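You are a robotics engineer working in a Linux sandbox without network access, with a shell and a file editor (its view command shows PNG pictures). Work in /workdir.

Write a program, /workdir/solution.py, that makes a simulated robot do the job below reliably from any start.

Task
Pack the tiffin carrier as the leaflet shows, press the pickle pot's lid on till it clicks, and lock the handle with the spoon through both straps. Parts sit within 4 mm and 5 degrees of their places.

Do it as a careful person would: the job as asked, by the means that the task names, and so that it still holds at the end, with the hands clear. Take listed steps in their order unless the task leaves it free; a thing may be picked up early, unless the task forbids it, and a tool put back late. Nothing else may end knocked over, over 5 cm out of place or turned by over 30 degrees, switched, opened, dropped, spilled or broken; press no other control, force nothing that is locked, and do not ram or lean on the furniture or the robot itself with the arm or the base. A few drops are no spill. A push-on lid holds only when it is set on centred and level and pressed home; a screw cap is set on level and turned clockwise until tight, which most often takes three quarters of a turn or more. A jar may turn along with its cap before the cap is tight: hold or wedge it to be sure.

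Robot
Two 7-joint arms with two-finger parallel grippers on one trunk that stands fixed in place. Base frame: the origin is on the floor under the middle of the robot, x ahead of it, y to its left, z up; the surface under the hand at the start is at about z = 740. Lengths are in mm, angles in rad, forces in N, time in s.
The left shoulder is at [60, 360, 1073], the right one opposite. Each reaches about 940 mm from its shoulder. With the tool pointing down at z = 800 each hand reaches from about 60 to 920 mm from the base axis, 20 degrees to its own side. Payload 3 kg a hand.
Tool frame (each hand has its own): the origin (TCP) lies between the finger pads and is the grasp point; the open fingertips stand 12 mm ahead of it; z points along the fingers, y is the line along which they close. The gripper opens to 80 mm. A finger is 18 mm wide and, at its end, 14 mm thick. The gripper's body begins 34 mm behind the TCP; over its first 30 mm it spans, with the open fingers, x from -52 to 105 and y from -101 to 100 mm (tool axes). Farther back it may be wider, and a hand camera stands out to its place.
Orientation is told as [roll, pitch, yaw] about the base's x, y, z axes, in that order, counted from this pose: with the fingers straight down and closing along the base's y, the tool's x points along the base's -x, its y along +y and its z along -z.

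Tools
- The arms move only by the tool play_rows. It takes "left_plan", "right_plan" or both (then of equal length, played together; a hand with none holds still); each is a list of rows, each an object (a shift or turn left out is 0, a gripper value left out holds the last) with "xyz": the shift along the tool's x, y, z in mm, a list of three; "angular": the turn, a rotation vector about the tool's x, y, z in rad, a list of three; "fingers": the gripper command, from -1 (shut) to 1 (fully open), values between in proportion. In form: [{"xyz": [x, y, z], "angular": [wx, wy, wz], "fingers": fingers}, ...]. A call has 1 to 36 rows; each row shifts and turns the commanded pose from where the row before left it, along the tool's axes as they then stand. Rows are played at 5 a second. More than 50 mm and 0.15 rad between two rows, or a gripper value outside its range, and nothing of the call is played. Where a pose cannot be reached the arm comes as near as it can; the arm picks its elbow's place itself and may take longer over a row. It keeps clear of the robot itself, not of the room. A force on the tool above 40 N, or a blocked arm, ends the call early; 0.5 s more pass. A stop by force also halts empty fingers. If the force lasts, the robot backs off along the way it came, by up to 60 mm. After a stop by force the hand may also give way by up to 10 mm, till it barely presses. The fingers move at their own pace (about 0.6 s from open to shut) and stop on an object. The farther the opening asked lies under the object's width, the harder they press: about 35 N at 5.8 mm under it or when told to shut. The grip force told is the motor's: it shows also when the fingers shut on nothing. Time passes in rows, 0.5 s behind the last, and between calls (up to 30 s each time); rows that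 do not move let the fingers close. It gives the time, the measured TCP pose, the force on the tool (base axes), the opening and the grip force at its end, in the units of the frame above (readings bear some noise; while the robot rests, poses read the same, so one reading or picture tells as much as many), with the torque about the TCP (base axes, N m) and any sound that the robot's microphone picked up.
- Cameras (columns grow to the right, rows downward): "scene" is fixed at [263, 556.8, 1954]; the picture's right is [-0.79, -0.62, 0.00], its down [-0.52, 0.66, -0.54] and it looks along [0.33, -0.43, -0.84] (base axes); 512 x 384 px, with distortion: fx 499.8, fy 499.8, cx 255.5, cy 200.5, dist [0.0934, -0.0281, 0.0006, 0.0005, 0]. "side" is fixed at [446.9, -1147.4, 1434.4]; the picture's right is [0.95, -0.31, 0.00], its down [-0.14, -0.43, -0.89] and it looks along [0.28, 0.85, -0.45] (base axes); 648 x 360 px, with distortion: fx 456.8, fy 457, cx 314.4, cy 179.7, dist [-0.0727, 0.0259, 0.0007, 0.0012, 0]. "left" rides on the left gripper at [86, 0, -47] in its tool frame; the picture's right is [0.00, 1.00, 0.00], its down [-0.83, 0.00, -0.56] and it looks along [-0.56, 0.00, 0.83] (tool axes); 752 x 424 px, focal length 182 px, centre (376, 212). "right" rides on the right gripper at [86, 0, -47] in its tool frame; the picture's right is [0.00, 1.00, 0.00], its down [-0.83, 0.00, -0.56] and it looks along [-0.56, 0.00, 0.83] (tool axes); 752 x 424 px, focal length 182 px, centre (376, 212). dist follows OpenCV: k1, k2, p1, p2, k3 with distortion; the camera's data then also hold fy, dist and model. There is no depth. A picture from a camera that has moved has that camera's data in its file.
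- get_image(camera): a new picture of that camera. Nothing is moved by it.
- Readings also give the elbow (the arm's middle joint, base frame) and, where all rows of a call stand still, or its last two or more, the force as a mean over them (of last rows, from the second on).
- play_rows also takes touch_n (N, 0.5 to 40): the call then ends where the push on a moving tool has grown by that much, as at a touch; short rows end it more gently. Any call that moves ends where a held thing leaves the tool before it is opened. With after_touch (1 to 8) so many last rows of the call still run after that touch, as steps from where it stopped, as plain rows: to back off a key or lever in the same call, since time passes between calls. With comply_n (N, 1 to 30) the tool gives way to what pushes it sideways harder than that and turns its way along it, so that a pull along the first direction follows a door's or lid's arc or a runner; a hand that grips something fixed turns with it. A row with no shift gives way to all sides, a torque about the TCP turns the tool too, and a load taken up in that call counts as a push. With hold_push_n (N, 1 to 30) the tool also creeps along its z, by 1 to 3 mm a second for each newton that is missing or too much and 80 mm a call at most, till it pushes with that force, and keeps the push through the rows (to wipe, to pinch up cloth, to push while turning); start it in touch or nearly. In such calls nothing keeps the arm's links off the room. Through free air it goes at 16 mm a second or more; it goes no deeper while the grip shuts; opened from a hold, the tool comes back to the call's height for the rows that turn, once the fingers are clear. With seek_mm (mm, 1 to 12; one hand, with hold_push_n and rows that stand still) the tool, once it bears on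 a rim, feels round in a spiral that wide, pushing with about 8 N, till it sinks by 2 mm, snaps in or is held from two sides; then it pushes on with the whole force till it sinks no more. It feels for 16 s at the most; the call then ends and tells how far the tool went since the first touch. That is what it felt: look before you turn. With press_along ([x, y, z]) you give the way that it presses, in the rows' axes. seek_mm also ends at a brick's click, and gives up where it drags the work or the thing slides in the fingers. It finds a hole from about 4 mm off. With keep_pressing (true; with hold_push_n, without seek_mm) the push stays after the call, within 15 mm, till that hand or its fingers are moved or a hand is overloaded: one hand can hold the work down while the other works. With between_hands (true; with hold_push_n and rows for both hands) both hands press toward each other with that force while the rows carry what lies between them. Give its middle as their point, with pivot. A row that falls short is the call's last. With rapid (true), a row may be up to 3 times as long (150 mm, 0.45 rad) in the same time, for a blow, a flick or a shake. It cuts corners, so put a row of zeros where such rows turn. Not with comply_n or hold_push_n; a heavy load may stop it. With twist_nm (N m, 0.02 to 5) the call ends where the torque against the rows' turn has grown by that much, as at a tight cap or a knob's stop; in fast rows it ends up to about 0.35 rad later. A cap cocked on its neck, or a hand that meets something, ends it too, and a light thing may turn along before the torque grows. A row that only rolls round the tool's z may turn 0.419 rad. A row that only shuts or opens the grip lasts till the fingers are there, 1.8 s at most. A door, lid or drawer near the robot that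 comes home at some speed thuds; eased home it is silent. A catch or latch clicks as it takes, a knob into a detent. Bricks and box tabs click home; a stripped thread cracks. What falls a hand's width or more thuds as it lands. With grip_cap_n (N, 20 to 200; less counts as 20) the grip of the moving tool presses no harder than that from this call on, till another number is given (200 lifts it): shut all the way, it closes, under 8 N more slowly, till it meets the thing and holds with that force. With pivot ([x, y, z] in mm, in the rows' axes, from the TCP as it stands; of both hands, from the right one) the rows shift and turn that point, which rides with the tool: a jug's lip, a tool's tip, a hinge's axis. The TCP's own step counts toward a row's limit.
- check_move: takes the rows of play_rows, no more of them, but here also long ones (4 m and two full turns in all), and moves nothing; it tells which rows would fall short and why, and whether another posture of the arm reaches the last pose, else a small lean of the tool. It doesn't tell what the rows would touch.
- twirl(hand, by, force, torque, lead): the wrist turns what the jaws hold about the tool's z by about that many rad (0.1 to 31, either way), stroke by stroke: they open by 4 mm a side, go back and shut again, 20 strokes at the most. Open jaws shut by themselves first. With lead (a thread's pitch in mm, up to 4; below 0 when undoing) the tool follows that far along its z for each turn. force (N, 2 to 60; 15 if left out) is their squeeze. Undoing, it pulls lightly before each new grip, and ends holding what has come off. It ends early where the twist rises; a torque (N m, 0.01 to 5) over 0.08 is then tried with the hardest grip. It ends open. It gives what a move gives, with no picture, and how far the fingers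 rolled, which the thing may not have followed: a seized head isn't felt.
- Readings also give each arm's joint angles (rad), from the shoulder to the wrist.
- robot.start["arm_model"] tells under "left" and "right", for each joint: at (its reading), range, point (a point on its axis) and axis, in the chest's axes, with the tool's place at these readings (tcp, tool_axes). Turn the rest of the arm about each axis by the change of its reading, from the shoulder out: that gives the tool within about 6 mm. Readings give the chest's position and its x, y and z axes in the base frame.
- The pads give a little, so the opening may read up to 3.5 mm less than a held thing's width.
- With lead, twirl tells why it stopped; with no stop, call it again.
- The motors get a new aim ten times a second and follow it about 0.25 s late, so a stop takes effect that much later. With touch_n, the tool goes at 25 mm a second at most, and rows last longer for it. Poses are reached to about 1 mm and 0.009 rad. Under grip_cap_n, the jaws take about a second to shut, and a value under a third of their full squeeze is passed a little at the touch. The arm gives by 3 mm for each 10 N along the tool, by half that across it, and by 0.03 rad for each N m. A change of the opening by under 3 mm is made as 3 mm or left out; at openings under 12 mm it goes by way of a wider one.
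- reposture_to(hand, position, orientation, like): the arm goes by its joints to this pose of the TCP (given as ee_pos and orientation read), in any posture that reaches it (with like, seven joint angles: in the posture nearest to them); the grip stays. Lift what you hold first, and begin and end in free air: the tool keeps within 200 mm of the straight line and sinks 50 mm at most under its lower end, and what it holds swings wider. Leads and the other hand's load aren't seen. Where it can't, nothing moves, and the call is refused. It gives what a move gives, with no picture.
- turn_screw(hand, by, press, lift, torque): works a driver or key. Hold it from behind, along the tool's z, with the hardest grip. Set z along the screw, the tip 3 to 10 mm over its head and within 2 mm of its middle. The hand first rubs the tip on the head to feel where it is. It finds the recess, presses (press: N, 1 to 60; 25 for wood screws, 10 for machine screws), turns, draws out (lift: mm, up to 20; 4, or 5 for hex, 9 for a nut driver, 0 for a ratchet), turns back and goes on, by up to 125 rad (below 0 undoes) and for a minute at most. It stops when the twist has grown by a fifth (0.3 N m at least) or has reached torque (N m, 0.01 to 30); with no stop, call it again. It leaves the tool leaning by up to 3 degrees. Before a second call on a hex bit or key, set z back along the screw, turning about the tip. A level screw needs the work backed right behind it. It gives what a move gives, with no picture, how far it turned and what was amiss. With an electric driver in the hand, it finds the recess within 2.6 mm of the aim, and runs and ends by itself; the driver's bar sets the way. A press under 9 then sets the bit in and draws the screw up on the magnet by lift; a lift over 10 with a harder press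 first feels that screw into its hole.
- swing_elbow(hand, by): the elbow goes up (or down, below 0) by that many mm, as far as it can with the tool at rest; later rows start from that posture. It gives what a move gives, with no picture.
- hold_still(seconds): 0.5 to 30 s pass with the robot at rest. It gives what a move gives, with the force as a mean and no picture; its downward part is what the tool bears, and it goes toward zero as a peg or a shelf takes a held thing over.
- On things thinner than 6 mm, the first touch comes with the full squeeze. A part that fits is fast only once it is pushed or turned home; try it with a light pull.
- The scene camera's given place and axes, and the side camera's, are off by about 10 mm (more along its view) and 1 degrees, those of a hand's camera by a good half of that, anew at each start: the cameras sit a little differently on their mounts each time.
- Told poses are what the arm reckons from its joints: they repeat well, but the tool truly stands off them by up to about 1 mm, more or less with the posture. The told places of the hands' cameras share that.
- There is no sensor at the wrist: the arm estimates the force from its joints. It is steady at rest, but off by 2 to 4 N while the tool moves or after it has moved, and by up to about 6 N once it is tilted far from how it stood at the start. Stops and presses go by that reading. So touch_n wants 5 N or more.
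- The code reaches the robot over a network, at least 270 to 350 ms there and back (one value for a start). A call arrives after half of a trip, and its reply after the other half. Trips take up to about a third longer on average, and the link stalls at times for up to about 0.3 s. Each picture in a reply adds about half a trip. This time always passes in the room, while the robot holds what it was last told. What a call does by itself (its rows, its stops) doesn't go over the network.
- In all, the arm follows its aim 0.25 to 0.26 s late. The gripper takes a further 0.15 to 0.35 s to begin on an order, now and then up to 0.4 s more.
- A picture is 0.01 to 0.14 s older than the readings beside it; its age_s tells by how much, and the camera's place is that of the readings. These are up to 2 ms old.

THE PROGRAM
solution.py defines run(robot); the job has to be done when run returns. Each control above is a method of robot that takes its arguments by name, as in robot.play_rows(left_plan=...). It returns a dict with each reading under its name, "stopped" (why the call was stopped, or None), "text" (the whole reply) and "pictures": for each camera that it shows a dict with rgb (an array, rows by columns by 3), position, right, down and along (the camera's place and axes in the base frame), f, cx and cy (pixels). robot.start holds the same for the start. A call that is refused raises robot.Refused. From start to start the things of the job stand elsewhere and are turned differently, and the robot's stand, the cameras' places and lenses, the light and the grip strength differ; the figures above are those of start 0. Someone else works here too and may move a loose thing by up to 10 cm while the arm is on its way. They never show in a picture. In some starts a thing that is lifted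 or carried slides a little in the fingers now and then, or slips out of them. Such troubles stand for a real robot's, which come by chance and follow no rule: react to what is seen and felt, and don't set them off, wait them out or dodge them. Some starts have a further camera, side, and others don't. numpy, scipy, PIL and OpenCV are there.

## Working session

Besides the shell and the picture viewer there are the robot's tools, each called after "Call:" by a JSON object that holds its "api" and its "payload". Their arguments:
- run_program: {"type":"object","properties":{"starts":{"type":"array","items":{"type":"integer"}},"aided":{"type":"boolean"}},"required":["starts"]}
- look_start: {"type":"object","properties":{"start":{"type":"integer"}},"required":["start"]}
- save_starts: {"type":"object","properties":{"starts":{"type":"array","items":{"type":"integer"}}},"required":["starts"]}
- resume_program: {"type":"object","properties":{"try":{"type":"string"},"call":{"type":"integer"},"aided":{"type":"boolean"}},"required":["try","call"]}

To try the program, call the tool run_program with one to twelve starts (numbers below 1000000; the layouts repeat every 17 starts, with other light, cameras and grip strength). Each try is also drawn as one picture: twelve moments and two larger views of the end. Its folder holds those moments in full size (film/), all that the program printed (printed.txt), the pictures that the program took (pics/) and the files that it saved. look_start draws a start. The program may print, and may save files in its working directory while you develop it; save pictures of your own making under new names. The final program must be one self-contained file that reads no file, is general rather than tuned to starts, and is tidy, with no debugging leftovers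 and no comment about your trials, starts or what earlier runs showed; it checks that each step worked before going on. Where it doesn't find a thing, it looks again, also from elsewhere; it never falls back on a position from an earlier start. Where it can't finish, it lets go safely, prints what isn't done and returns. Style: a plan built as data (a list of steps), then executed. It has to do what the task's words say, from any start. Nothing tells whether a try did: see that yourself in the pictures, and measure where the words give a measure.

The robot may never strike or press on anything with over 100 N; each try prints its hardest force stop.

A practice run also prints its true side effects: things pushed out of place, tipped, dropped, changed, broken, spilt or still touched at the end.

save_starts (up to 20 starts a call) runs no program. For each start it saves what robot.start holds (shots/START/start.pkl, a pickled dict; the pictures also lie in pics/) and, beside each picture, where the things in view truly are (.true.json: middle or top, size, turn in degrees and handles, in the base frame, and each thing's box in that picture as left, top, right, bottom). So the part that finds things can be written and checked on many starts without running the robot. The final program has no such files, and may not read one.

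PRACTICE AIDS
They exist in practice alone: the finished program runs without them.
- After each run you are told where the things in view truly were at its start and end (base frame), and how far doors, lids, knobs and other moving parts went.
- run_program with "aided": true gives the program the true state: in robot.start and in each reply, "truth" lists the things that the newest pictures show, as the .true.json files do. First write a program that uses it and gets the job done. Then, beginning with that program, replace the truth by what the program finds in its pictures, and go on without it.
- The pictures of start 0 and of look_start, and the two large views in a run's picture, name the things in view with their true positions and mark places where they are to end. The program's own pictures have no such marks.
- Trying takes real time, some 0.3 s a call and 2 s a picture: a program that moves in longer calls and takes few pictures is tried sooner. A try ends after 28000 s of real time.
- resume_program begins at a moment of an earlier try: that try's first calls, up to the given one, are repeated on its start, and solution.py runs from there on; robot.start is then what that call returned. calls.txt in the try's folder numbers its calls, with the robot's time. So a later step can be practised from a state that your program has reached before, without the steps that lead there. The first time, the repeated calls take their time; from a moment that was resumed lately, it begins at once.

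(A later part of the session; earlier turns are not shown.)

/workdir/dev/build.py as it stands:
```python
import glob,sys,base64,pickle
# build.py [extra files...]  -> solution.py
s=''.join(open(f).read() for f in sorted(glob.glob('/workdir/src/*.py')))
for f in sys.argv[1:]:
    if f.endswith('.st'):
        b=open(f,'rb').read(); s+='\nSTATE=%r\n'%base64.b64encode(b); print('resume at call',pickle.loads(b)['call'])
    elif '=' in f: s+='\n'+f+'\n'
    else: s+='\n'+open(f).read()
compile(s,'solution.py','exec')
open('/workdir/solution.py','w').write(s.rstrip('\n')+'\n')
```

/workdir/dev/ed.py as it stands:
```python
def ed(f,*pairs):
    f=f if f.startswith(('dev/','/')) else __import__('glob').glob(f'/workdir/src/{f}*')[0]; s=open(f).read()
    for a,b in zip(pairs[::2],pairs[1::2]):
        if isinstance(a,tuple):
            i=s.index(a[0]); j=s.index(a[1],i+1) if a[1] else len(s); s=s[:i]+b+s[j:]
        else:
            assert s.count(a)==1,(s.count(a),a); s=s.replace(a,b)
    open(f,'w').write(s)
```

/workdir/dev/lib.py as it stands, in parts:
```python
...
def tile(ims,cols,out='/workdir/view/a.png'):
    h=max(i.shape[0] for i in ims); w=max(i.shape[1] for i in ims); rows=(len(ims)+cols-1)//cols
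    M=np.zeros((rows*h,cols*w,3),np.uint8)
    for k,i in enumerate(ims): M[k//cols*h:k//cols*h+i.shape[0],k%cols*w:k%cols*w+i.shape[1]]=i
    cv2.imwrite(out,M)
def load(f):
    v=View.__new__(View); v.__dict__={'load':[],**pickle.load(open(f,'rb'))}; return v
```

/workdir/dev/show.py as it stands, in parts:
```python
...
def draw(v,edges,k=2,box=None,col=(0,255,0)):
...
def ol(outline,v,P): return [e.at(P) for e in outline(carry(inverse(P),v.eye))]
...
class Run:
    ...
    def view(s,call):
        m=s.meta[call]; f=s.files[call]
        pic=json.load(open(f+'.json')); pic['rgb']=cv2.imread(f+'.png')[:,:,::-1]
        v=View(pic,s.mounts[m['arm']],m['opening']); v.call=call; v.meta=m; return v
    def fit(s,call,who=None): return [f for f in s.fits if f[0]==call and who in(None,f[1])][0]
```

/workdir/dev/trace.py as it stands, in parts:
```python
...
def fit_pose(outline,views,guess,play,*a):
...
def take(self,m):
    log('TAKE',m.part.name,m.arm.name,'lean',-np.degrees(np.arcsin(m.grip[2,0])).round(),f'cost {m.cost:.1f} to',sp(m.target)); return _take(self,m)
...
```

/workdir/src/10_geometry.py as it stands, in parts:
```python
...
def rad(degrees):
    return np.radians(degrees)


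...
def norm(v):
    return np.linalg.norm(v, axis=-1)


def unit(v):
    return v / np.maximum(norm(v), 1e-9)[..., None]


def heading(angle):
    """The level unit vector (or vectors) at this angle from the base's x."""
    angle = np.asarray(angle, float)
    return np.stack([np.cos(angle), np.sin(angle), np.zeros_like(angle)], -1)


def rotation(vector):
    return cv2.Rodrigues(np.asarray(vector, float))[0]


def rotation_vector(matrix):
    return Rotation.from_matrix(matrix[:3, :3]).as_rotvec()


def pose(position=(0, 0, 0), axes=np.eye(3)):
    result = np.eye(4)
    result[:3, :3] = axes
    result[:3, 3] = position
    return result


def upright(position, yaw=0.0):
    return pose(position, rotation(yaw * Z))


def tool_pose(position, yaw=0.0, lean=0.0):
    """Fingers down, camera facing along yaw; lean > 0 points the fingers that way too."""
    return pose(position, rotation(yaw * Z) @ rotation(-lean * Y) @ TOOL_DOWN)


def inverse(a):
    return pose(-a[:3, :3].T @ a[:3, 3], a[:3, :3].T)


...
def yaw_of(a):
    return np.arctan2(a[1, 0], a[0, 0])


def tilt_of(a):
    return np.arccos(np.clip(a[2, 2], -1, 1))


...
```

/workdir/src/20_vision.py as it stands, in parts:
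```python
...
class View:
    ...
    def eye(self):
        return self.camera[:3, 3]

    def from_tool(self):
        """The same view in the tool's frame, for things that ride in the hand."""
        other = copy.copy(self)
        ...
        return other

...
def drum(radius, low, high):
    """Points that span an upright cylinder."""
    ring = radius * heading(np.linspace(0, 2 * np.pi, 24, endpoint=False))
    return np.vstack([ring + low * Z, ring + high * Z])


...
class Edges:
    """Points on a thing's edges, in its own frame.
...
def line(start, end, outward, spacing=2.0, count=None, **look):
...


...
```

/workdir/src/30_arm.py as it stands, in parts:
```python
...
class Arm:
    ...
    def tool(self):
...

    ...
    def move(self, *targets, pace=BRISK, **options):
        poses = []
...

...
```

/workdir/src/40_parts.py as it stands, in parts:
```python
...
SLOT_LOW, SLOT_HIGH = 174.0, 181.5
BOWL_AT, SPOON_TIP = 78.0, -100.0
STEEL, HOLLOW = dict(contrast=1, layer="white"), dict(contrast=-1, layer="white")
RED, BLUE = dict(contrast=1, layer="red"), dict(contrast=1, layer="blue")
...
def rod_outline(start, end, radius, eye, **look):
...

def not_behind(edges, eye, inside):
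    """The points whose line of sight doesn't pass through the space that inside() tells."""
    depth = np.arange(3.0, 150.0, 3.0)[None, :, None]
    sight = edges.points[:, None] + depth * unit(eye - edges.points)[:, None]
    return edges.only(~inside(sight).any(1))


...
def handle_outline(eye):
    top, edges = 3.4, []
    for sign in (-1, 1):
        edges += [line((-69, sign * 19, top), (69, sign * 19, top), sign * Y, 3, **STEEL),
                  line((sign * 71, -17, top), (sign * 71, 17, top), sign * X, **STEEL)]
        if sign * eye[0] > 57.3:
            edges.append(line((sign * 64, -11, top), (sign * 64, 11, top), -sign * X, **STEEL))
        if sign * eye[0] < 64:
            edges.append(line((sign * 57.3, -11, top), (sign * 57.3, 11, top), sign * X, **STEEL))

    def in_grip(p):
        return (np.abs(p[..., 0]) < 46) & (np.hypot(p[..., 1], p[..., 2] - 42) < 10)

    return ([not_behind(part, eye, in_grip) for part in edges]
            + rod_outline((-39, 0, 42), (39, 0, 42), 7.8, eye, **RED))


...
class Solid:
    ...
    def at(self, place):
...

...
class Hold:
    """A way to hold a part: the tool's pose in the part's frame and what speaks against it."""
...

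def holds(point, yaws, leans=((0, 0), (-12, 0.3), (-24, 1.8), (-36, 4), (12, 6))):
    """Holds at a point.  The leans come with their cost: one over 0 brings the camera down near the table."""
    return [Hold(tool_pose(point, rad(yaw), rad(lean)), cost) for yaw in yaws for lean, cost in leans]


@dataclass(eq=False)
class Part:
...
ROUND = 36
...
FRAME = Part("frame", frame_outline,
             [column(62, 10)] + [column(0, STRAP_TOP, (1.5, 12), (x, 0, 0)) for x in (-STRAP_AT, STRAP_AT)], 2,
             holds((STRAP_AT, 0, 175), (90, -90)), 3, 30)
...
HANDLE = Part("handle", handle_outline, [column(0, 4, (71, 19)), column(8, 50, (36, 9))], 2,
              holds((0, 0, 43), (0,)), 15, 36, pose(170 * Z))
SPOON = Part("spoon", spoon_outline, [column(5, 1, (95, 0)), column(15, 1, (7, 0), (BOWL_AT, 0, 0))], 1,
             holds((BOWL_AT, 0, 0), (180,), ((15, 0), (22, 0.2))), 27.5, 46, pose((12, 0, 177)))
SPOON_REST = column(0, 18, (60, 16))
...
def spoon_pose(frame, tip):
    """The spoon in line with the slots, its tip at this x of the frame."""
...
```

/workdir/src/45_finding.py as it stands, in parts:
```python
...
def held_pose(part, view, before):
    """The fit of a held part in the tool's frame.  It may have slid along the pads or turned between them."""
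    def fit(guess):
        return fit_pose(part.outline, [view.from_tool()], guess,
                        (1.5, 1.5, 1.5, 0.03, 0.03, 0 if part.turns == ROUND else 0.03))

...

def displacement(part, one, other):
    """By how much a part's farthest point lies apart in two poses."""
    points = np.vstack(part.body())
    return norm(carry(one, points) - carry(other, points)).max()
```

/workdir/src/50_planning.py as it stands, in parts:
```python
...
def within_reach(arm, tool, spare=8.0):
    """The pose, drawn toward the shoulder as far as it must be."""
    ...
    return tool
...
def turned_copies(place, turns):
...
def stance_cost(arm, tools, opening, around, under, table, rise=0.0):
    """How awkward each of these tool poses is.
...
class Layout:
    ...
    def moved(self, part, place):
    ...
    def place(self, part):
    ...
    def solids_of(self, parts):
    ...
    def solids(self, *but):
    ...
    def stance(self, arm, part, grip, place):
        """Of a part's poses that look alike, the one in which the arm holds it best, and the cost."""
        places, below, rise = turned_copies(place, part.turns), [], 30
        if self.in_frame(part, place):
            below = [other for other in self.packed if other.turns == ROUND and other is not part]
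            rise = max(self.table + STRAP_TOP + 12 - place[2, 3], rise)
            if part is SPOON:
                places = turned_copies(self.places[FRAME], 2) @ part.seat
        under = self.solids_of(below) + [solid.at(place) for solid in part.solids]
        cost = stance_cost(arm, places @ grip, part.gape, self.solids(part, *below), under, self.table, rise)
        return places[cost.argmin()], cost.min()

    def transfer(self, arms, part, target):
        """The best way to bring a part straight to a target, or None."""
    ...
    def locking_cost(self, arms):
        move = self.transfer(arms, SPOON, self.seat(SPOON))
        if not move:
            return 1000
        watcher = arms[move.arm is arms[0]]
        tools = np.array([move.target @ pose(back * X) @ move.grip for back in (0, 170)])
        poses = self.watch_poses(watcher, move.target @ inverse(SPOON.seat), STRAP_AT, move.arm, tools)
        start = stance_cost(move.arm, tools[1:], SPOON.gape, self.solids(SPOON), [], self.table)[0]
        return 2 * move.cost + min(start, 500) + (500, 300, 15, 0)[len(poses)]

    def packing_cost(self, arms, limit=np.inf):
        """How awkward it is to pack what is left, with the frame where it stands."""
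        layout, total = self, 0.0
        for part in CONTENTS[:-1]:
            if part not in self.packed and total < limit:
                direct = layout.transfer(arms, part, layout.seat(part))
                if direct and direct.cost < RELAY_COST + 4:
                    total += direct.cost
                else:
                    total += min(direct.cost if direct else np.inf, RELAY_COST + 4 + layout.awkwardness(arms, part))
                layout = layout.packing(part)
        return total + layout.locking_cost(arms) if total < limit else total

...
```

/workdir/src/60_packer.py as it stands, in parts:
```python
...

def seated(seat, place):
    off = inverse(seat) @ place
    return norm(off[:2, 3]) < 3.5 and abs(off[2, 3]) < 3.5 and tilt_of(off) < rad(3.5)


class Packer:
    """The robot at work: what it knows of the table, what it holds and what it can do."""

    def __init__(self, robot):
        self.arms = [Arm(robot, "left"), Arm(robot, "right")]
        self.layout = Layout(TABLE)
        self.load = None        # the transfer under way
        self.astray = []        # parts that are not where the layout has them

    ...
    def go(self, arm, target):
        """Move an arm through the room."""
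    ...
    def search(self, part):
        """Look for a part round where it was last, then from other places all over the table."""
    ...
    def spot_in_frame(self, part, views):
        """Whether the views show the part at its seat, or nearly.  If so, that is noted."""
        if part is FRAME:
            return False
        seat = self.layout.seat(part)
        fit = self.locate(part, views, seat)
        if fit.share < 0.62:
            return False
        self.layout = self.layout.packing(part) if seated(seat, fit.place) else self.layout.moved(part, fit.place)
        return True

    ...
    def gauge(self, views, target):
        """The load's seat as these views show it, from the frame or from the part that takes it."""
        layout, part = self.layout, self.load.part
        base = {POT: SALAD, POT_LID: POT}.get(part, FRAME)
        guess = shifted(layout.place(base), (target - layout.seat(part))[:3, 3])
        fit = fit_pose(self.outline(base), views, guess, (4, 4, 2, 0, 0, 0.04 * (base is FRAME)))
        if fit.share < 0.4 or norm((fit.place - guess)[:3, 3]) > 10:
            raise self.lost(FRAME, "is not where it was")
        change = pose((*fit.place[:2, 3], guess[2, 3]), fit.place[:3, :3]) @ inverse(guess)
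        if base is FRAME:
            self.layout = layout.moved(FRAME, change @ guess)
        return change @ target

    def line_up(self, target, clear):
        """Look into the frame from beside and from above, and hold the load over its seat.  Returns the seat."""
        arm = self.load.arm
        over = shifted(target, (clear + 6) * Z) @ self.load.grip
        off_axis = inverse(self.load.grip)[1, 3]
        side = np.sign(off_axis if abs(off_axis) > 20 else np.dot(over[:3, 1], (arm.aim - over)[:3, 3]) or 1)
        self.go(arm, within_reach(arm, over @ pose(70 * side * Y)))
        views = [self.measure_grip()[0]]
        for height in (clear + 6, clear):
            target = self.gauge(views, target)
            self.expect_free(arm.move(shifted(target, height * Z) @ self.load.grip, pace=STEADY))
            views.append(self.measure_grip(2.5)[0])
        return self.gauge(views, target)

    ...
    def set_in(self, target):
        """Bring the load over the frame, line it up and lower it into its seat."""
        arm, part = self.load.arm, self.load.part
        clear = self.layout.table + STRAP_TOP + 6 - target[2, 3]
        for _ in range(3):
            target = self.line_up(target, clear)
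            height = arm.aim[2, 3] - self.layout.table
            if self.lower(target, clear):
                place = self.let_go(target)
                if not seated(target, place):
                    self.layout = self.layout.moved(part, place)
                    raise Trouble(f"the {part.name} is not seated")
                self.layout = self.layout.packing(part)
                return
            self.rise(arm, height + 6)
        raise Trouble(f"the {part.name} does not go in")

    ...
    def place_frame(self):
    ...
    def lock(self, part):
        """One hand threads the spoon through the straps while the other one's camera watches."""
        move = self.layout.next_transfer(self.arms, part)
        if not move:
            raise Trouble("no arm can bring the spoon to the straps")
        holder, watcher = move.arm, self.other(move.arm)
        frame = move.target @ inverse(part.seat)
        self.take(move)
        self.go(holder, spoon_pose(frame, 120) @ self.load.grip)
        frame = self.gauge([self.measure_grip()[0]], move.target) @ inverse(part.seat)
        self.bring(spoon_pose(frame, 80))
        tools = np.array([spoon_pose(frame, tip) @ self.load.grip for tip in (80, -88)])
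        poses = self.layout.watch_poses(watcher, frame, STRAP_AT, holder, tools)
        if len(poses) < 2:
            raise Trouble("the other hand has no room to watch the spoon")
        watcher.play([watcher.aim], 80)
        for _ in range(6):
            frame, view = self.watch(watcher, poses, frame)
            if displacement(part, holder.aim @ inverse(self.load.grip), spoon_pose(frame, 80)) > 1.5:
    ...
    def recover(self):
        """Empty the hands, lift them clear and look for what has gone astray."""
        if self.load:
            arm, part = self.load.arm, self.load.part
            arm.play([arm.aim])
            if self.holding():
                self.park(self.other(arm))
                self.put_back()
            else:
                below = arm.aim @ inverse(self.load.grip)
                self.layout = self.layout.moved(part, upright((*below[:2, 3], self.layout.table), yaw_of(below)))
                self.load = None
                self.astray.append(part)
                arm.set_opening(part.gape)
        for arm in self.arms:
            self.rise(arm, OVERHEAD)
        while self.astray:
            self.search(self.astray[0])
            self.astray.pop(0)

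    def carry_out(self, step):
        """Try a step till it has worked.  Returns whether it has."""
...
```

View /workdir/view/a.png

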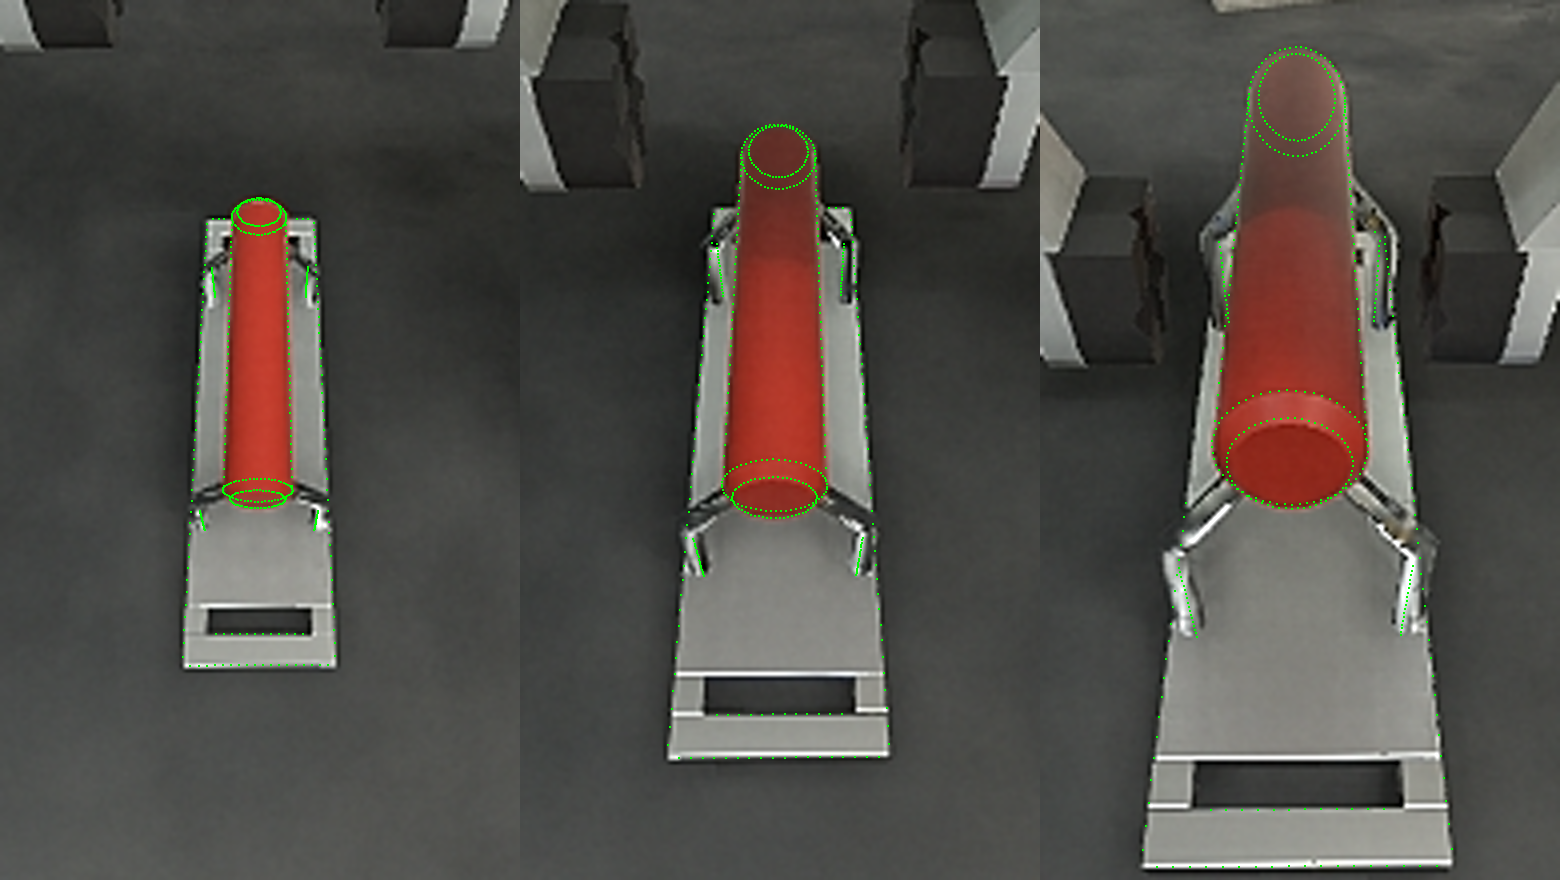

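```bash
cd /workdir && cat > /tmp/e.py <<'E'
exec(open('dev/ed.py').read())
ed('40','''def not_behind(edges, eye, inside):''','''def silhouette(cloud, eye, count, **look):
    """The outline of a convex cloud of points, evenly spread as the eye sees it."""
    sight = cloud - eye
    axes = np.linalg.svd(sight.mean(0)[None])[2]
    flat = sight @ axes[1:].T / (sight @ axes[0])[:, None]
    hull = cv2.convexHull(flat.astype(np.float32), returnPoints=False)[:, 0]
    corners = cloud[np.r_[hull, hull[0]]]
    length = np.r_[0, np.cumsum(norm(np.diff(unit(corners - eye), axis=0)))]
    marks = np.interp(np.linspace(0, length[-1], count, endpoint=False), length, np.arange(len(corners)))
    sides = np.diff(corners, axis=0)[marks.astype(int)]
    points = corners[marks.astype(int)] + (marks % 1)[:, None] * sides
    outward = unit(np.cross(sides, points - eye))
    outward *= np.sign(np.sum(outward * (points - cloud.mean(0)), 1))[:, None]
    return Edges(points, unit(sides), outward, **look)


def not_behind(edges, eye, inside):''',
'''    return ([not_behind(part, eye, in_grip) for part in edges]
            + rod_outline((-39, 0, 42), (39, 0, 42), 7.8, eye, **RED))
''','''    grip = np.vstack([drum(7.9, -40, 40), drum(6.3, -42, 42)])[:, ::-1] + 42 * Z
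    return [not_behind(part, eye, in_grip) for part in edges] + [silhouette(grip, eye, 90, weight=1.5, **RED)]
''',
'''line((sign * 71, -17, top), (sign * 71, 17, top), sign * X, **STEEL)]''',
'''line((sign * 71, -17, end), (sign * 71, 17, end), sign * X, **STEEL)]''',
'''    for sign in (-1, 1):
        edges += [line((-69, sign * 19, top)''','''    for sign in (-1, 1):
        end = top if sign * eye[0] < 71 else 0.5
        edges += [line((-69, sign * 19, top)''')
ed('20','''ring = radius * heading(np.linspace(0, 2 * np.pi, 24, endpoint=False))''','''ring = radius * heading(np.linspace(0, 2 * np.pi, 36, endpoint=False))''')
E
python3 /tmp/e.py
cat > /tmp/a.py <<'E'
exec(open('/workdir/dev/show.py').read())
def sd(A,B):
    d=inverse(A)@B; return f"{d[:3,3].round(1)} {np.degrees(rotation_vector(d)).round(1)}"
for run,calls in (('016_start0',[288,290,292,294,296,298,301,303,305,309,311,313,315,317,338,340,342,344,348]),('016_start2',[387,389,391,393,395,397]),('016_start1',[323])):
    R=Run(run); ref=None
    for c in calls:
        v=R.view(c)
        if c in(288,338,387,323):
            ref=inverse(v.meta['load'][1])
            if c==338: ref=ref@pose(-6*X)
            first=1
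        t=time.time(); f=held_pose(HANDLE,v,ref); t=time.time()-t
        st=fit_pose(HANDLE.outline,[v.from_tool()],ref,(1.5,1.5,1.5,.03,.03,.03))
        print(c,sd(ref,f.place),f'{f.share:.2f}/{f.count} still {st.share:.2f}/{st.count} disp {displacement(HANDLE,f.place,ref):.1f} {t:.2f}s')
        if first: ref=f.place; first=0
E
python3 /tmp/a.py
```

```text
288 [ 0.6 -0.2  1.6] [-0.2  0.4 -0.1] 0.63/89 still 0.63/89 disp 2.2 0.34s
290 [0.1 0.  0.1] [ 0.5 -0.3  0.1] 0.58/79 still 0.58/79 disp 0.6 0.34s
292 [ 0.1  0.1 -0. ] [ 0.6 -0.1  0.1] 0.53/70 still 0.53/70 disp 0.6 0.34s
294 [ 0.2  0.1 -0.1] [ 0.6 -0.3  0.1] 0.52/69 still 0.52/69 disp 0.7 0.34s
296 [-0.1  0.6 -0.4] [ 0.6  0.3 -0. ] 0.60/78 still 0.60/78 disp 1.1 0.34s
298 [-0.1  0.6 -0.4] [ 0.5  0.4 -0. ] 0.58/77 still 0.58/77 disp 1.2 0.33s
301 [-0.1  0.4 -0.5] [0.1 0.4 0.5] 0.64/86 still 0.64/86 disp 1.4 0.34s
303 [-0.   0.6 -0.5] [ 0.6  0.3 -0.1] 0.58/77 still 0.58/77 disp 1.1 0.33s
305 [-0.   0.5 -0.5] [0.6 0.3 0. ] 0.59/78 still 0.59/78 disp 1.2 0.33s
309 [0.8 0.9 0.4] [1.2 6.3 1.1] 0.33/69 still 0.31/48 disp 8.7 0.34s
311 [-3.4  0.4  0.4] [ 0.5  5.1 -0.7] 0.34/63 still 0.25/40 disp 7.5 0.33s
313 [2.2 0.  0.3] [1.  6.9 0.3] 0.29/62 still 0.26/41 disp 10.1 0.37s
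315 [1.1 0.1 0.6] [-0.4  6.6  0.2] 0.28/59 still 0.13/19 disp 9.1 0.32s
317 [-3.7  0.6  0.7] [ 0.3  5.3 -0.6] 0.33/60 still 0.21/33 disp 8.1 0.34s
338 [-8.   0.3 -0.7] [0.1 1.2 0.6] 0.87/115 still 0.61/86 disp 8.6 0.35s
340 [ 0.3 -0.6  0.1] [-0.5 -0.4 -0.5] 0.87/113 still 0.87/113 disp 1.5 0.04s
342 [ 0.3 -0.7  0.1] [-0.6 -0.4 -0.6] 0.75/93 still 0.75/93 disp 1.5 0.35s
344 [ 0.3 -0.6  0.1] [-0.5 -0.3 -0.6] 0.75/93 still 0.75/93 disp 1.5 0.36s
348 [ 0.5 -0.8  0.1] [-0.7 -0.8 -0.6] 0.91/118 still 0.91/118 disp 2.1 0.03s
387 [ 0.6 -0.1  0.4] [-0.2 -0.  -0.2] 0.96/128 still 0.96/128 disp 0.9 0.03s
389 [ 0.1  0.2 -0.1] [ 0.2 -0.   0.1] 0.88/114 still 0.88/114 disp 0.3 0.03s
391 [ 0.1  0.1 -0.1] [ 0.1 -0.   0.1] 0.70/86 still 0.70/86 disp 0.4 0.35s
393 [ 0.1  0.1 -0.1] [ 0.1 -0.   0.1] 0.72/90 still 0.72/90 disp 0.3 0.33s
395 [ 0.1  0.2 -0.1] [ 0.1 -0.   0.2] 0.77/98 still 0.77/98 disp 0.4 0.33s
397 [ 0.1  0.2 -0.1] [ 0.1 -0.   0.1] 0.76/97 still 0.76/97 disp 0.4 0.32s
323 [-0.  -0.4  0.5] [-0.5  0.   0.1] 0.95/126 still 0.95/126 disp 0.9 0.03s
```

```bash
cd /workdir && cat > /tmp/a.py <<'E'
exec(open('/workdir/dev/show.py').read())
R=Run('016_start0'); ims=[]
v=R.view(288); ref=held_pose(HANDLE,v,inverse(v.meta['load'][1])).place
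for c in (288,294,309,313):
    v=R.view(c); P=v.tool@held_pose(HANDLE,v,ref).place
    ims.append(draw(v,ol(handle_outline,v,P),2,(226,100,526,400)))
tile(ims,2)
E
python3 /tmp/a.py
```

```text
(no output)
```

View /workdir/view/a.png

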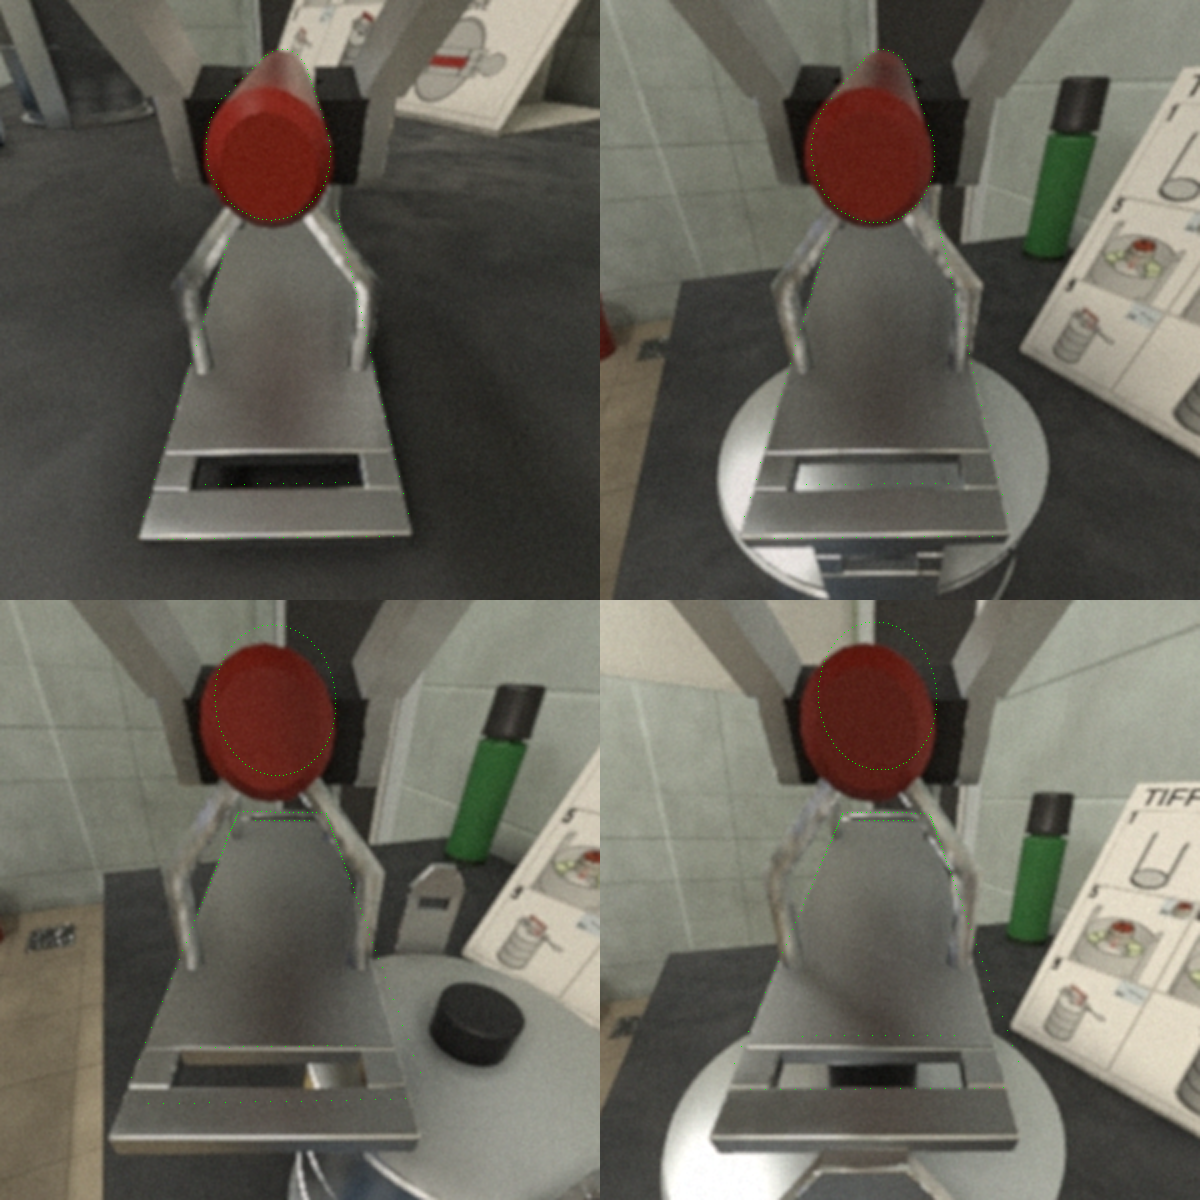

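```bash
cd /workdir && cat > /tmp/e.py <<'E'
exec(open('dev/ed.py').read())
ed('45',('''    def fit(guess):
        return fit_pose(part.outline, [view.from_tool()]''','def displacement'),'''    def fit(guess, *reaches):
        play = (1.5, 1.5, 1.5, 0.03, 0.03, 0 if part.turns == ROUND else 0.03)
        return fit_pose(part.outline, [view.from_tool()], guess, play, (*reaches, 6, 3, 1.5, 1.5))

    still = fit(before)
    if still.share > 0.8:
        return still
    slides = [fit(pose(shift, rotation(rad(turn) * Y)) @ before, 20, 12)
              for turn in (-24, -16, -8, 0, 8, 16, 24) for shift in (0 * Z, 6 * Z, 6 * X, -6 * X)]
    best = max(slides, key=lambda slide: slide.count)
    return best if best.count > 1.2 * still.count + 5 and best.share > still.share + 0.1 else still


''')
ed('40','drum(7.9, -40, 40)','drum(8, -40, 40)')
E
python3 /tmp/e.py
cat > /tmp/a.py <<'E'
exec(open('/workdir/dev/show.py').read())
def sd(A,B):
    d=inverse(A)@B; return f"{d[:3,3].round(1)} {np.degrees(rotation_vector(d)).round(1)}"
for run,calls in (('016_start0',[288,290,294,298,303,309,311,313,315,317,338,340,342,348]),('016_start2',[387,389,391,397]),('016_start1',[323])):
    R=Run(run); ref=None
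    for c in calls:
        v=R.view(c)
        if c in(288,338,387,323):
            ref=inverse(v.meta['load'][1])
            first=1
        t=time.time(); f=held_pose(HANDLE,v,ref); t=time.time()-t
        st=fit_pose(HANDLE.outline,[v.from_tool()],ref,(1.5,1.5,1.5,.03,.03,.03))
        print(c,sd(ref,f.place),f'{f.share:.2f}/{f.count} still {st.share:.2f}/{st.count} disp {displacement(HANDLE,f.place,ref):.1f} {t:.2f}s')
        if first: ref=f.place; first=0
E
python3 /tmp/a.py
```

```text
288 [ 0.6 -0.1  1.5] [0.1 0.4 0. ] 0.62/87 still 0.62/87 disp 2.2 0.66s
290 [ 0.  -0.1  0.1] [ 0.2 -0.2 -0. ] 0.60/81 still 0.60/81 disp 0.5 0.60s
294 [ 0.2  0.1 -0.2] [ 0.4 -0.1 -0. ] 0.52/69 still 0.52/69 disp 0.5 0.58s
298 [-0.2  0.5 -0.4] [ 0.2  0.5 -0.2] 0.59/79 still 0.59/79 disp 1.2 0.62s
303 [-0.1  0.5 -0.4] [ 0.2  0.4 -0.2] 0.58/77 still 0.58/77 disp 1.1 0.62s
309 [-2.8  1.2 -0.1] [ 1.3  4.5 -0.1] 0.58/89 still 0.30/46 disp 7.0 0.59s
311 [-2.3 -0.4  0.7] [ 0.2  3.2 -1. ] 0.48/65 still 0.28/44 disp 5.3 0.60s
313 [-2.  -0.8  1.3] [-0.4  2.2 -1.4] 0.46/64 still 0.26/41 disp 4.9 0.57s
315 [ 3.4 -1.2  0.1] [ 0.   3.9 -2.4] 0.36/58 still 0.15/22 disp 8.4 0.59s
317 [-3.1 -1.1 -0.4] [ 0.   4.8 -1.9] 0.41/57 still 0.16/24 disp 8.3 0.56s
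338 [-13.9   0.3  -1.2] [0.  1.4 0.6] 0.85/112 still 0.48/70 disp 14.5 0.61s
340 [ 0.2 -0.7  0.4] [-0.5 -0.5 -0.6] 0.87/113 still 0.87/113 disp 1.9 0.03s
342 [ 0.2 -0.7  0.4] [-0.6 -0.4 -0.6] 0.75/93 still 0.75/93 disp 1.9 0.55s
348 [ 0.4 -0.8  0.4] [-0.7 -0.9 -0.7] 0.90/116 still 0.90/116 disp 2.5 0.03s
387 [ 0.6 -0.1  0.3] [-0.1  0.1 -0.2] 0.95/127 still 0.95/127 disp 0.8 0.03s
389 [ 0.1  0.2 -0.1] [ 0.2 -0.1  0. ] 0.87/113 still 0.87/113 disp 0.3 0.03s
391 [ 0.1  0.1 -0.1] [ 0.1 -0.   0.1] 0.69/85 still 0.69/85 disp 0.3 0.60s
397 [ 0.1  0.2 -0.1] [ 0.1 -0.   0.1] 0.75/95 still 0.75/95 disp 0.3 0.55s
323 [-0.  -0.4  0.4] [-0.5  0.1  0.1] 0.94/124 still 0.94/124 disp 0.9 0.03s
```

```bash
cd /workdir && cat > /tmp/e.py <<'E'
exec(open('dev/ed.py').read())
ed('40',('def holds(point','@dataclass(eq=False)'),'''LEANS = {0: 0, -12: 0.3, -24: 1.8, -36: 4, 12: 6}


def holds(point, yaws, leans=LEANS, rolls={0: 0}):
    """Holds at a point.  Leans, and rolls about the part's x, are given in degrees with their cost."""
    return [Hold(pose(point, rotation(rad(roll) * X)) @ tool_pose((0, 0, 0), rad(yaw), rad(lean)),
                 leans[lean] + rolls[roll]) for yaw, lean, roll in itertools.product(yaws, leans, rolls)]


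''',
'holds((0, 0, 43), (0,)), 15,','holds((0, 0, 43), (0,), {-12: 0, 0: 0.5, -24: 1.5}, {0: 0, -14: 2, 14: 2, -28: 6, 28: 6}), 15,',
'((15, 0), (22, 0.2))','{15: 0, 22: 0.2}')
ed('50','''            if part is SPOON:
                places = turned_copies(self.places[FRAME], 2) @ part.seat
        under = self.solids_of(below) + [solid.at(place) for solid in part.solids]
        cost = stance_cost(arm, places @ grip, part.gape, self.solids(part, *below), under, self.table, rise)
''','''            if part is SPOON:
                places = turned_copies(self.places[FRAME], 2) @ part.seat
                cost = stance_cost(arm, places @ pose(SPOON_TRAVEL * X) @ grip, part.gape, self.solids(part), [],
                                   self.table)
        under = self.solids_of(below) + [solid.at(place) for solid in part.solids]
        cost += stance_cost(arm, places @ grip, part.gape, self.solids(part, *below), under, self.table, rise)
''',
'places, below, rise = turned_copies(place, part.turns), [], 30','places, below, rise, cost = turned_copies(place, part.turns), [], 30, 0',
'for back in (0, 170)])','for back in (0, SPOON_TRAVEL)])',
('        start = stance_cost(move.arm, tools[1:]','    def packing_cost'),'''        return 2 * move.cost + (500, 300, 15, 0)[len(poses)]

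''')
ed('40','BOWL_AT, SPOON_TIP = 78.0, -100.0','BOWL_AT, SPOON_TIP, SPOON_TRAVEL = 78.0, -100.0, 168.0')
ed('60',('def seated(','class Packer'),'''def seated(part, seat, place):
    off = inverse(seat) @ place
    turned = part.turns != ROUND and abs(yaw_of(off)) > rad(5)
    return norm(off[:2, 3]) < 3.5 and abs(off[2, 3]) < 3.5 and tilt_of(off) < rad(3.5) and not turned


''',
'if seated(seat, fit.place) else self.layout.moved(part, fit.place)','''if seated(part, seat, fit.place) else self.layout.moved(part, fit.place)''',
'if not seated(target, place):','if not seated(part, target, place):',
('        change = pose((*fit.place[:2, 3], guess[2, 3])','    def line_up'),'''        seen = upright((*fit.place[:2, 3], guess[2, 3]), yaw_of(fit.place))
        if base is FRAME:
            self.layout = layout.moved(FRAME, seen)
        return seen @ inverse(guess) @ target

''',
'''        frame = move.target @ inverse(part.seat)
        self.take(move)
        self.go(holder, spoon_pose(frame, 120) @ self.load.grip)
''','''        frame = move.target @ inverse(part.seat)
        self.layout = self.layout.moved(FRAME, frame)
        self.take(move)
        self.go(holder, within_reach(holder, spoon_pose(frame, 110) @ self.load.grip))
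''',
'''        while self.astray:
            self.search(self.astray[0])
            self.astray.pop(0)
''','''        while self.astray:
            self.search(self.astray[0])
            if self.astray.pop(0) is FRAME and not self.layout.packed:
                self.place_frame()
''')
E
python3 /tmp/e.py; python3 dev/plan_test.py 0 1 2 8 10 13; python3 dev/build.py dev/trace.py runs/016_start2/state_10.st
```

```text
0 5s 831,-1 -> 734,41,70 r0 12 | rice r0 0 | curr r0 0 | sala l0 0 | pick l0 3 | plid l0 3 | tiff r-12 5 | hand r0 3 | lock 10 | spoo r15 5
1 9s 814,30 -> 735,35,70 r-24 8 | rice l0 0 | curr r0 0 | sala l0 0 | pick l0 3 | plid l0 3 | tiff l0 0 | hand r0 3 | lock 9 | spoo r15 5
2 11s 802,-85 -> 756,-87,70 r-12 6 | rice l0 3 | curr r0 0 | sala r0 0 | pick l0 13 RELAY | pick r0 3 | plid l0 14 RELAY | plid r0 4 | tiff r0 0 | hand r0 1 | lock 10 | spoo r15 5
8 16s 809,120 -> 649,84,70 l0 3 | rice l0 0 | curr r-36 18 RELAY | curr r0 0 | sala l-36 17 | pick l0 3 | plid l0 3 | tiff r0 0 | hand r0 1 | lock 9 | spoo r15 5
10 9s 756,14 -> 782,107,70 l0 4 | rice l0 1 | curr r0 10 RELAY | curr l0 0 | sala l0 0 | pick l12 17 | plid l0 3 | tiff l-12 6 | hand r-12 12 RELAY | hand l-12 2 | lock 10 | spoo r15 5
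13 10s 764,-53 -> 645,-307,70 r0 3 | rice r0 0 | curr r0 0 | sala l0 10 RELAY | sala r0 0 | pick r0 3 | plid l0 13 RELAY | plid r0 3 | tiff r0 0 | hand r-12 2 | lock 25 | spoo r15 5
resume at call 405
```

Call:
{"api": "resume_program", "payload": {"try": "016_start2", "call": 405, "aided": true}}

```text
start 2: the program ran to its end; ended at 716 s after 61 calls; force stops 0; side effects: none; picture: runs/017_start2/film.png
truly, at the start (base frame, mm): tiffin frame middle [802.0, -85.0, 837.0], turned -75.0 degrees; chicken rice tin middle [676.0, 281.0, 766.0], turned -172.0 degrees; curry tin middle [804.0, -370.0, 766.0], turned -65.0 degrees; salad tin middle [737.0, 71.0, 766.0], turned 177.0 degrees; pickle pot middle [791.0, 230.0, 754.0], turned 23.0 degrees; tiffin lid middle [627.0, -173.0, 754.0], turned -108.0 degrees; tiffin handle middle [619.0, -311.0, 765.0], turned 11.0 degrees; tiffin spoon middle [596.0, 22.0, 759.0], turned -101.0 degrees; pickle pot lid middle [630.0, 420.0, 746.0], turned -74.0 degrees; spoon rest middle [596.0, 22.0, 749.0], turned -101.0 degrees
truly, at the end (base frame, mm): tiffin frame middle [794.0, -152.0, 837.0], turned 68.0 degrees; chicken rice tin middle [794.0, -151.0, 770.0], turned 116.0 degrees; curry tin middle [793.0, -152.0, 816.0], turned 12.0 degrees; salad tin middle [793.0, -152.0, 862.0], turned 155.0 degrees; pickle pot middle [792.0, -152.0, 860.0], turned 2.0 degrees; tiffin lid middle [793.0, -151.0, 896.0], turned -110.0 degrees; tiffin handle middle [793.0, -151.0, 935.0], turned 68.0 degrees; tiffin spoon middle [788.0, -164.0, 915.0], turned -111.0 degrees; pickle pot lid middle [792.0, -152.0, 872.0], turned -116.0 degrees
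done
```

```bash
cd /workdir && cut -c1-200 runs/017_start2/log.txt
```

```text
[405 0s] ===== 10 lock the handle with the spoon
[405 0s] TAKE spoon right lean 15.0 cost 4.8 to [ 787.3 -162.2  917. ] y-111.7 t0.0
[408 639s]    take spoon d [-1.3 -1.3  0.7] [ 0.   0.  -0.1] 1.00/157 [594.9  22.  761.2] y-101.0 t0.0 TRUE [596, 22, 759] z756 y-101 t0
[410 641s]    take spoon d [-0.1  0.   0.7] [0. 0. 0.] 1.00/314 [594.9  22.1 761.2] y-101.0 t0.0 TRUE [596, 22, 759] z756 y-101 t0
[412 644s]    take spoon d [0.1 0.  0.8] [0. 0. 0.] 1.00/470 [594.9  22.  761.3] y-101.0 t0.0 TRUE [596, 22, 759] z756 y-101 t0
[418 655s]    gauge outline d [1.7 0.1 0.2] [ 0.   0.  -0.4] 0.76/158 [ 791.2 -152.7  740.2] y-112.1 t0.0 TRUE [794, -152, 837] z740 y68 t0
[424 665s]    watch top d [-0.4  1.7 -0.3] [0.  0.  0.5] 0.96/243 [ 792.9 -152.9  739.7] y-111.6 t0.0 
[425 665s]    watch spoon d [0.8 1.5 0.7] [ 0.4 -0.5 -0.4] 0.70/221 [ 724.1 -320.8  919. ] y-112.7 t0.6 
[430 671s]    watch top d [ 0.1 -0.2 -0.1] [0.  0.  0.4] 0.96/243 [ 792.7 -152.9  739.6] y-111.2 t0.0 
[431 671s]    watch spoon d [ 0.8  0.4 -0.4] [0.3 0.2 0.2] 0.72/225 [ 727.1 -321.1  917.5] y-111.1 t0.1 
[431 671s]    straps top d [-0.1  0.   0. ] [0. 0. 0.] 0.97/118 [ 792.7 -152.8  739.6] y-111.2 t0.0 
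[434 674s]    straps top d [-0.1  0.   0. ] [0. 0. 0.] 0.99/122 [ 792.7 -152.8  739.6] y-111.2 t0.0 
[437 676s]    straps top d [-0.1  0.   0. ] [0. 0. 0.] 0.98/120 [ 792.7 -152.8  739.6] y-111.2 t0.0 
[440 679s]    straps top d [-0.2  0.   0. ] [0. 0. 0.] 0.98/120 [ 792.7 -152.8  739.6] y-111.2 t0.0 
[443 683s]    straps top d [-0.1  0.   0. ] [0. 0. 0.] 0.97/119 [ 792.7 -152.8  739.6] y-111.2 t0.0 
[446 688s]    straps top d [-0.1  0.   0. ] [0. 0. 0.] 0.98/121 [ 792.7 -152.8  739.6] y-111.2 t0.0 
[449 692s]    straps top d [-0.1  0.   0. ] [0. 0. 0.] 0.98/121 [ 792.7 -152.8  739.6] y-111.2 t0.0 
[452 695s]    straps top d [-0.1  0.   0. ] [0. 0. 0.] 0.97/118 [ 792.7 -152.8  739.6] y-111.2 t0.0 
[455 698s]    straps top d [-0.1  0.   0. ] [0. 0. 0.] 0.92/116 [ 792.7 -152.8  739.6] y-111.2 t0.0 
[458 700s]    straps top d [-0.  0.  0.] [0. 0. 0.] 0.96/120 [ 792.7 -152.9  739.6] y-111.2 t0.0 
[462 705s]    lock spoon d [-0.1  0.  -0.8] [ 0.  -0.4  0. ] 0.70/112 [ 788.4 -164.1  915.8] y-111.2 t0.4 TRUE [788, -164, 915] z912 y-111 t0
[463 708s] ===== 11 take the hands away
[466 716s] DONE
```

View /workdir/runs/017_start2/film.png

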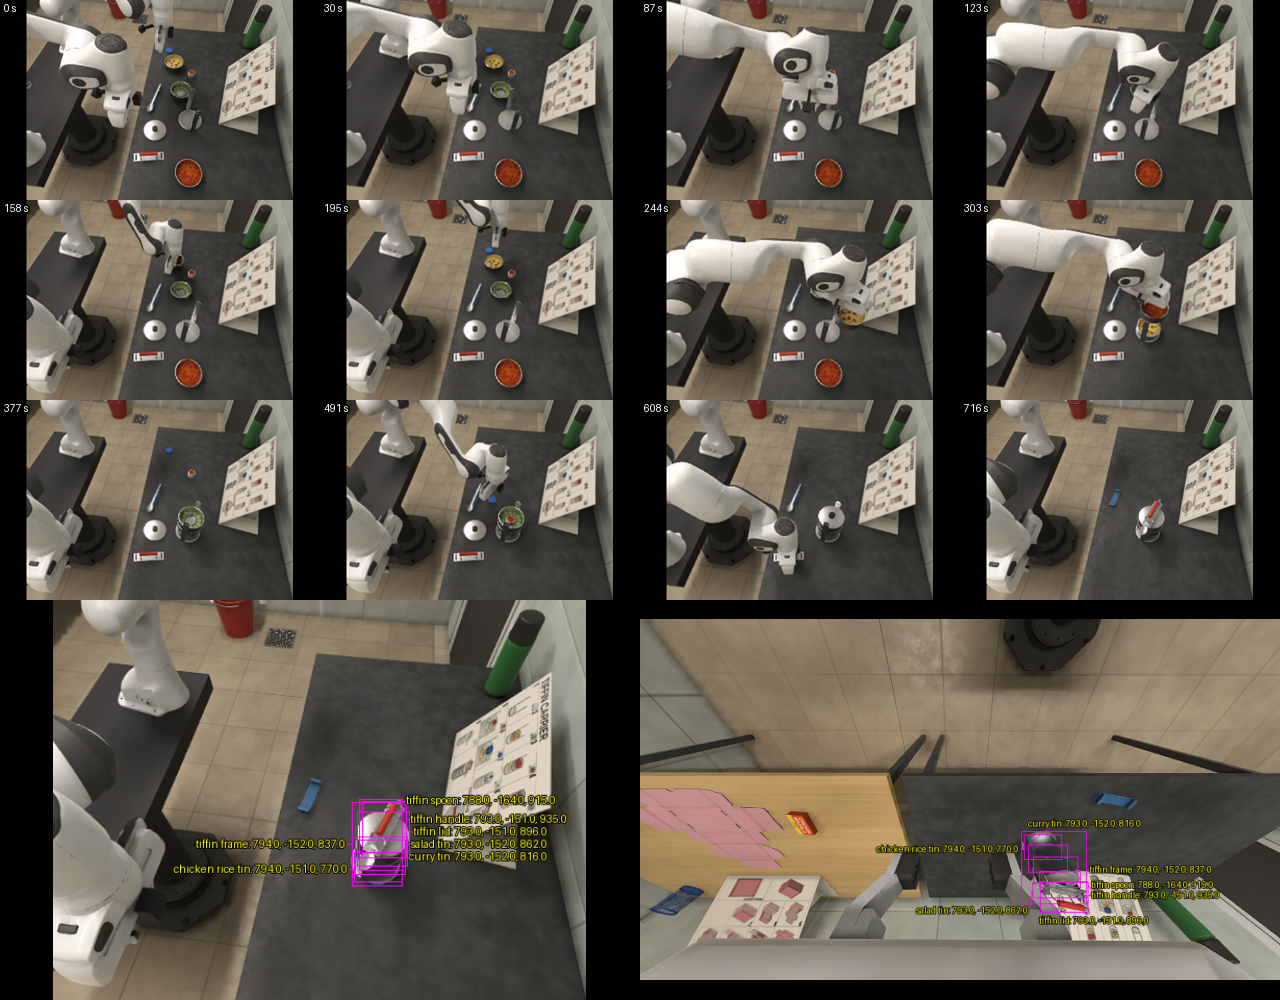

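```bash
cd /workdir && python3 dev/build.py dev/trace.py
```

```text
(no output)
```

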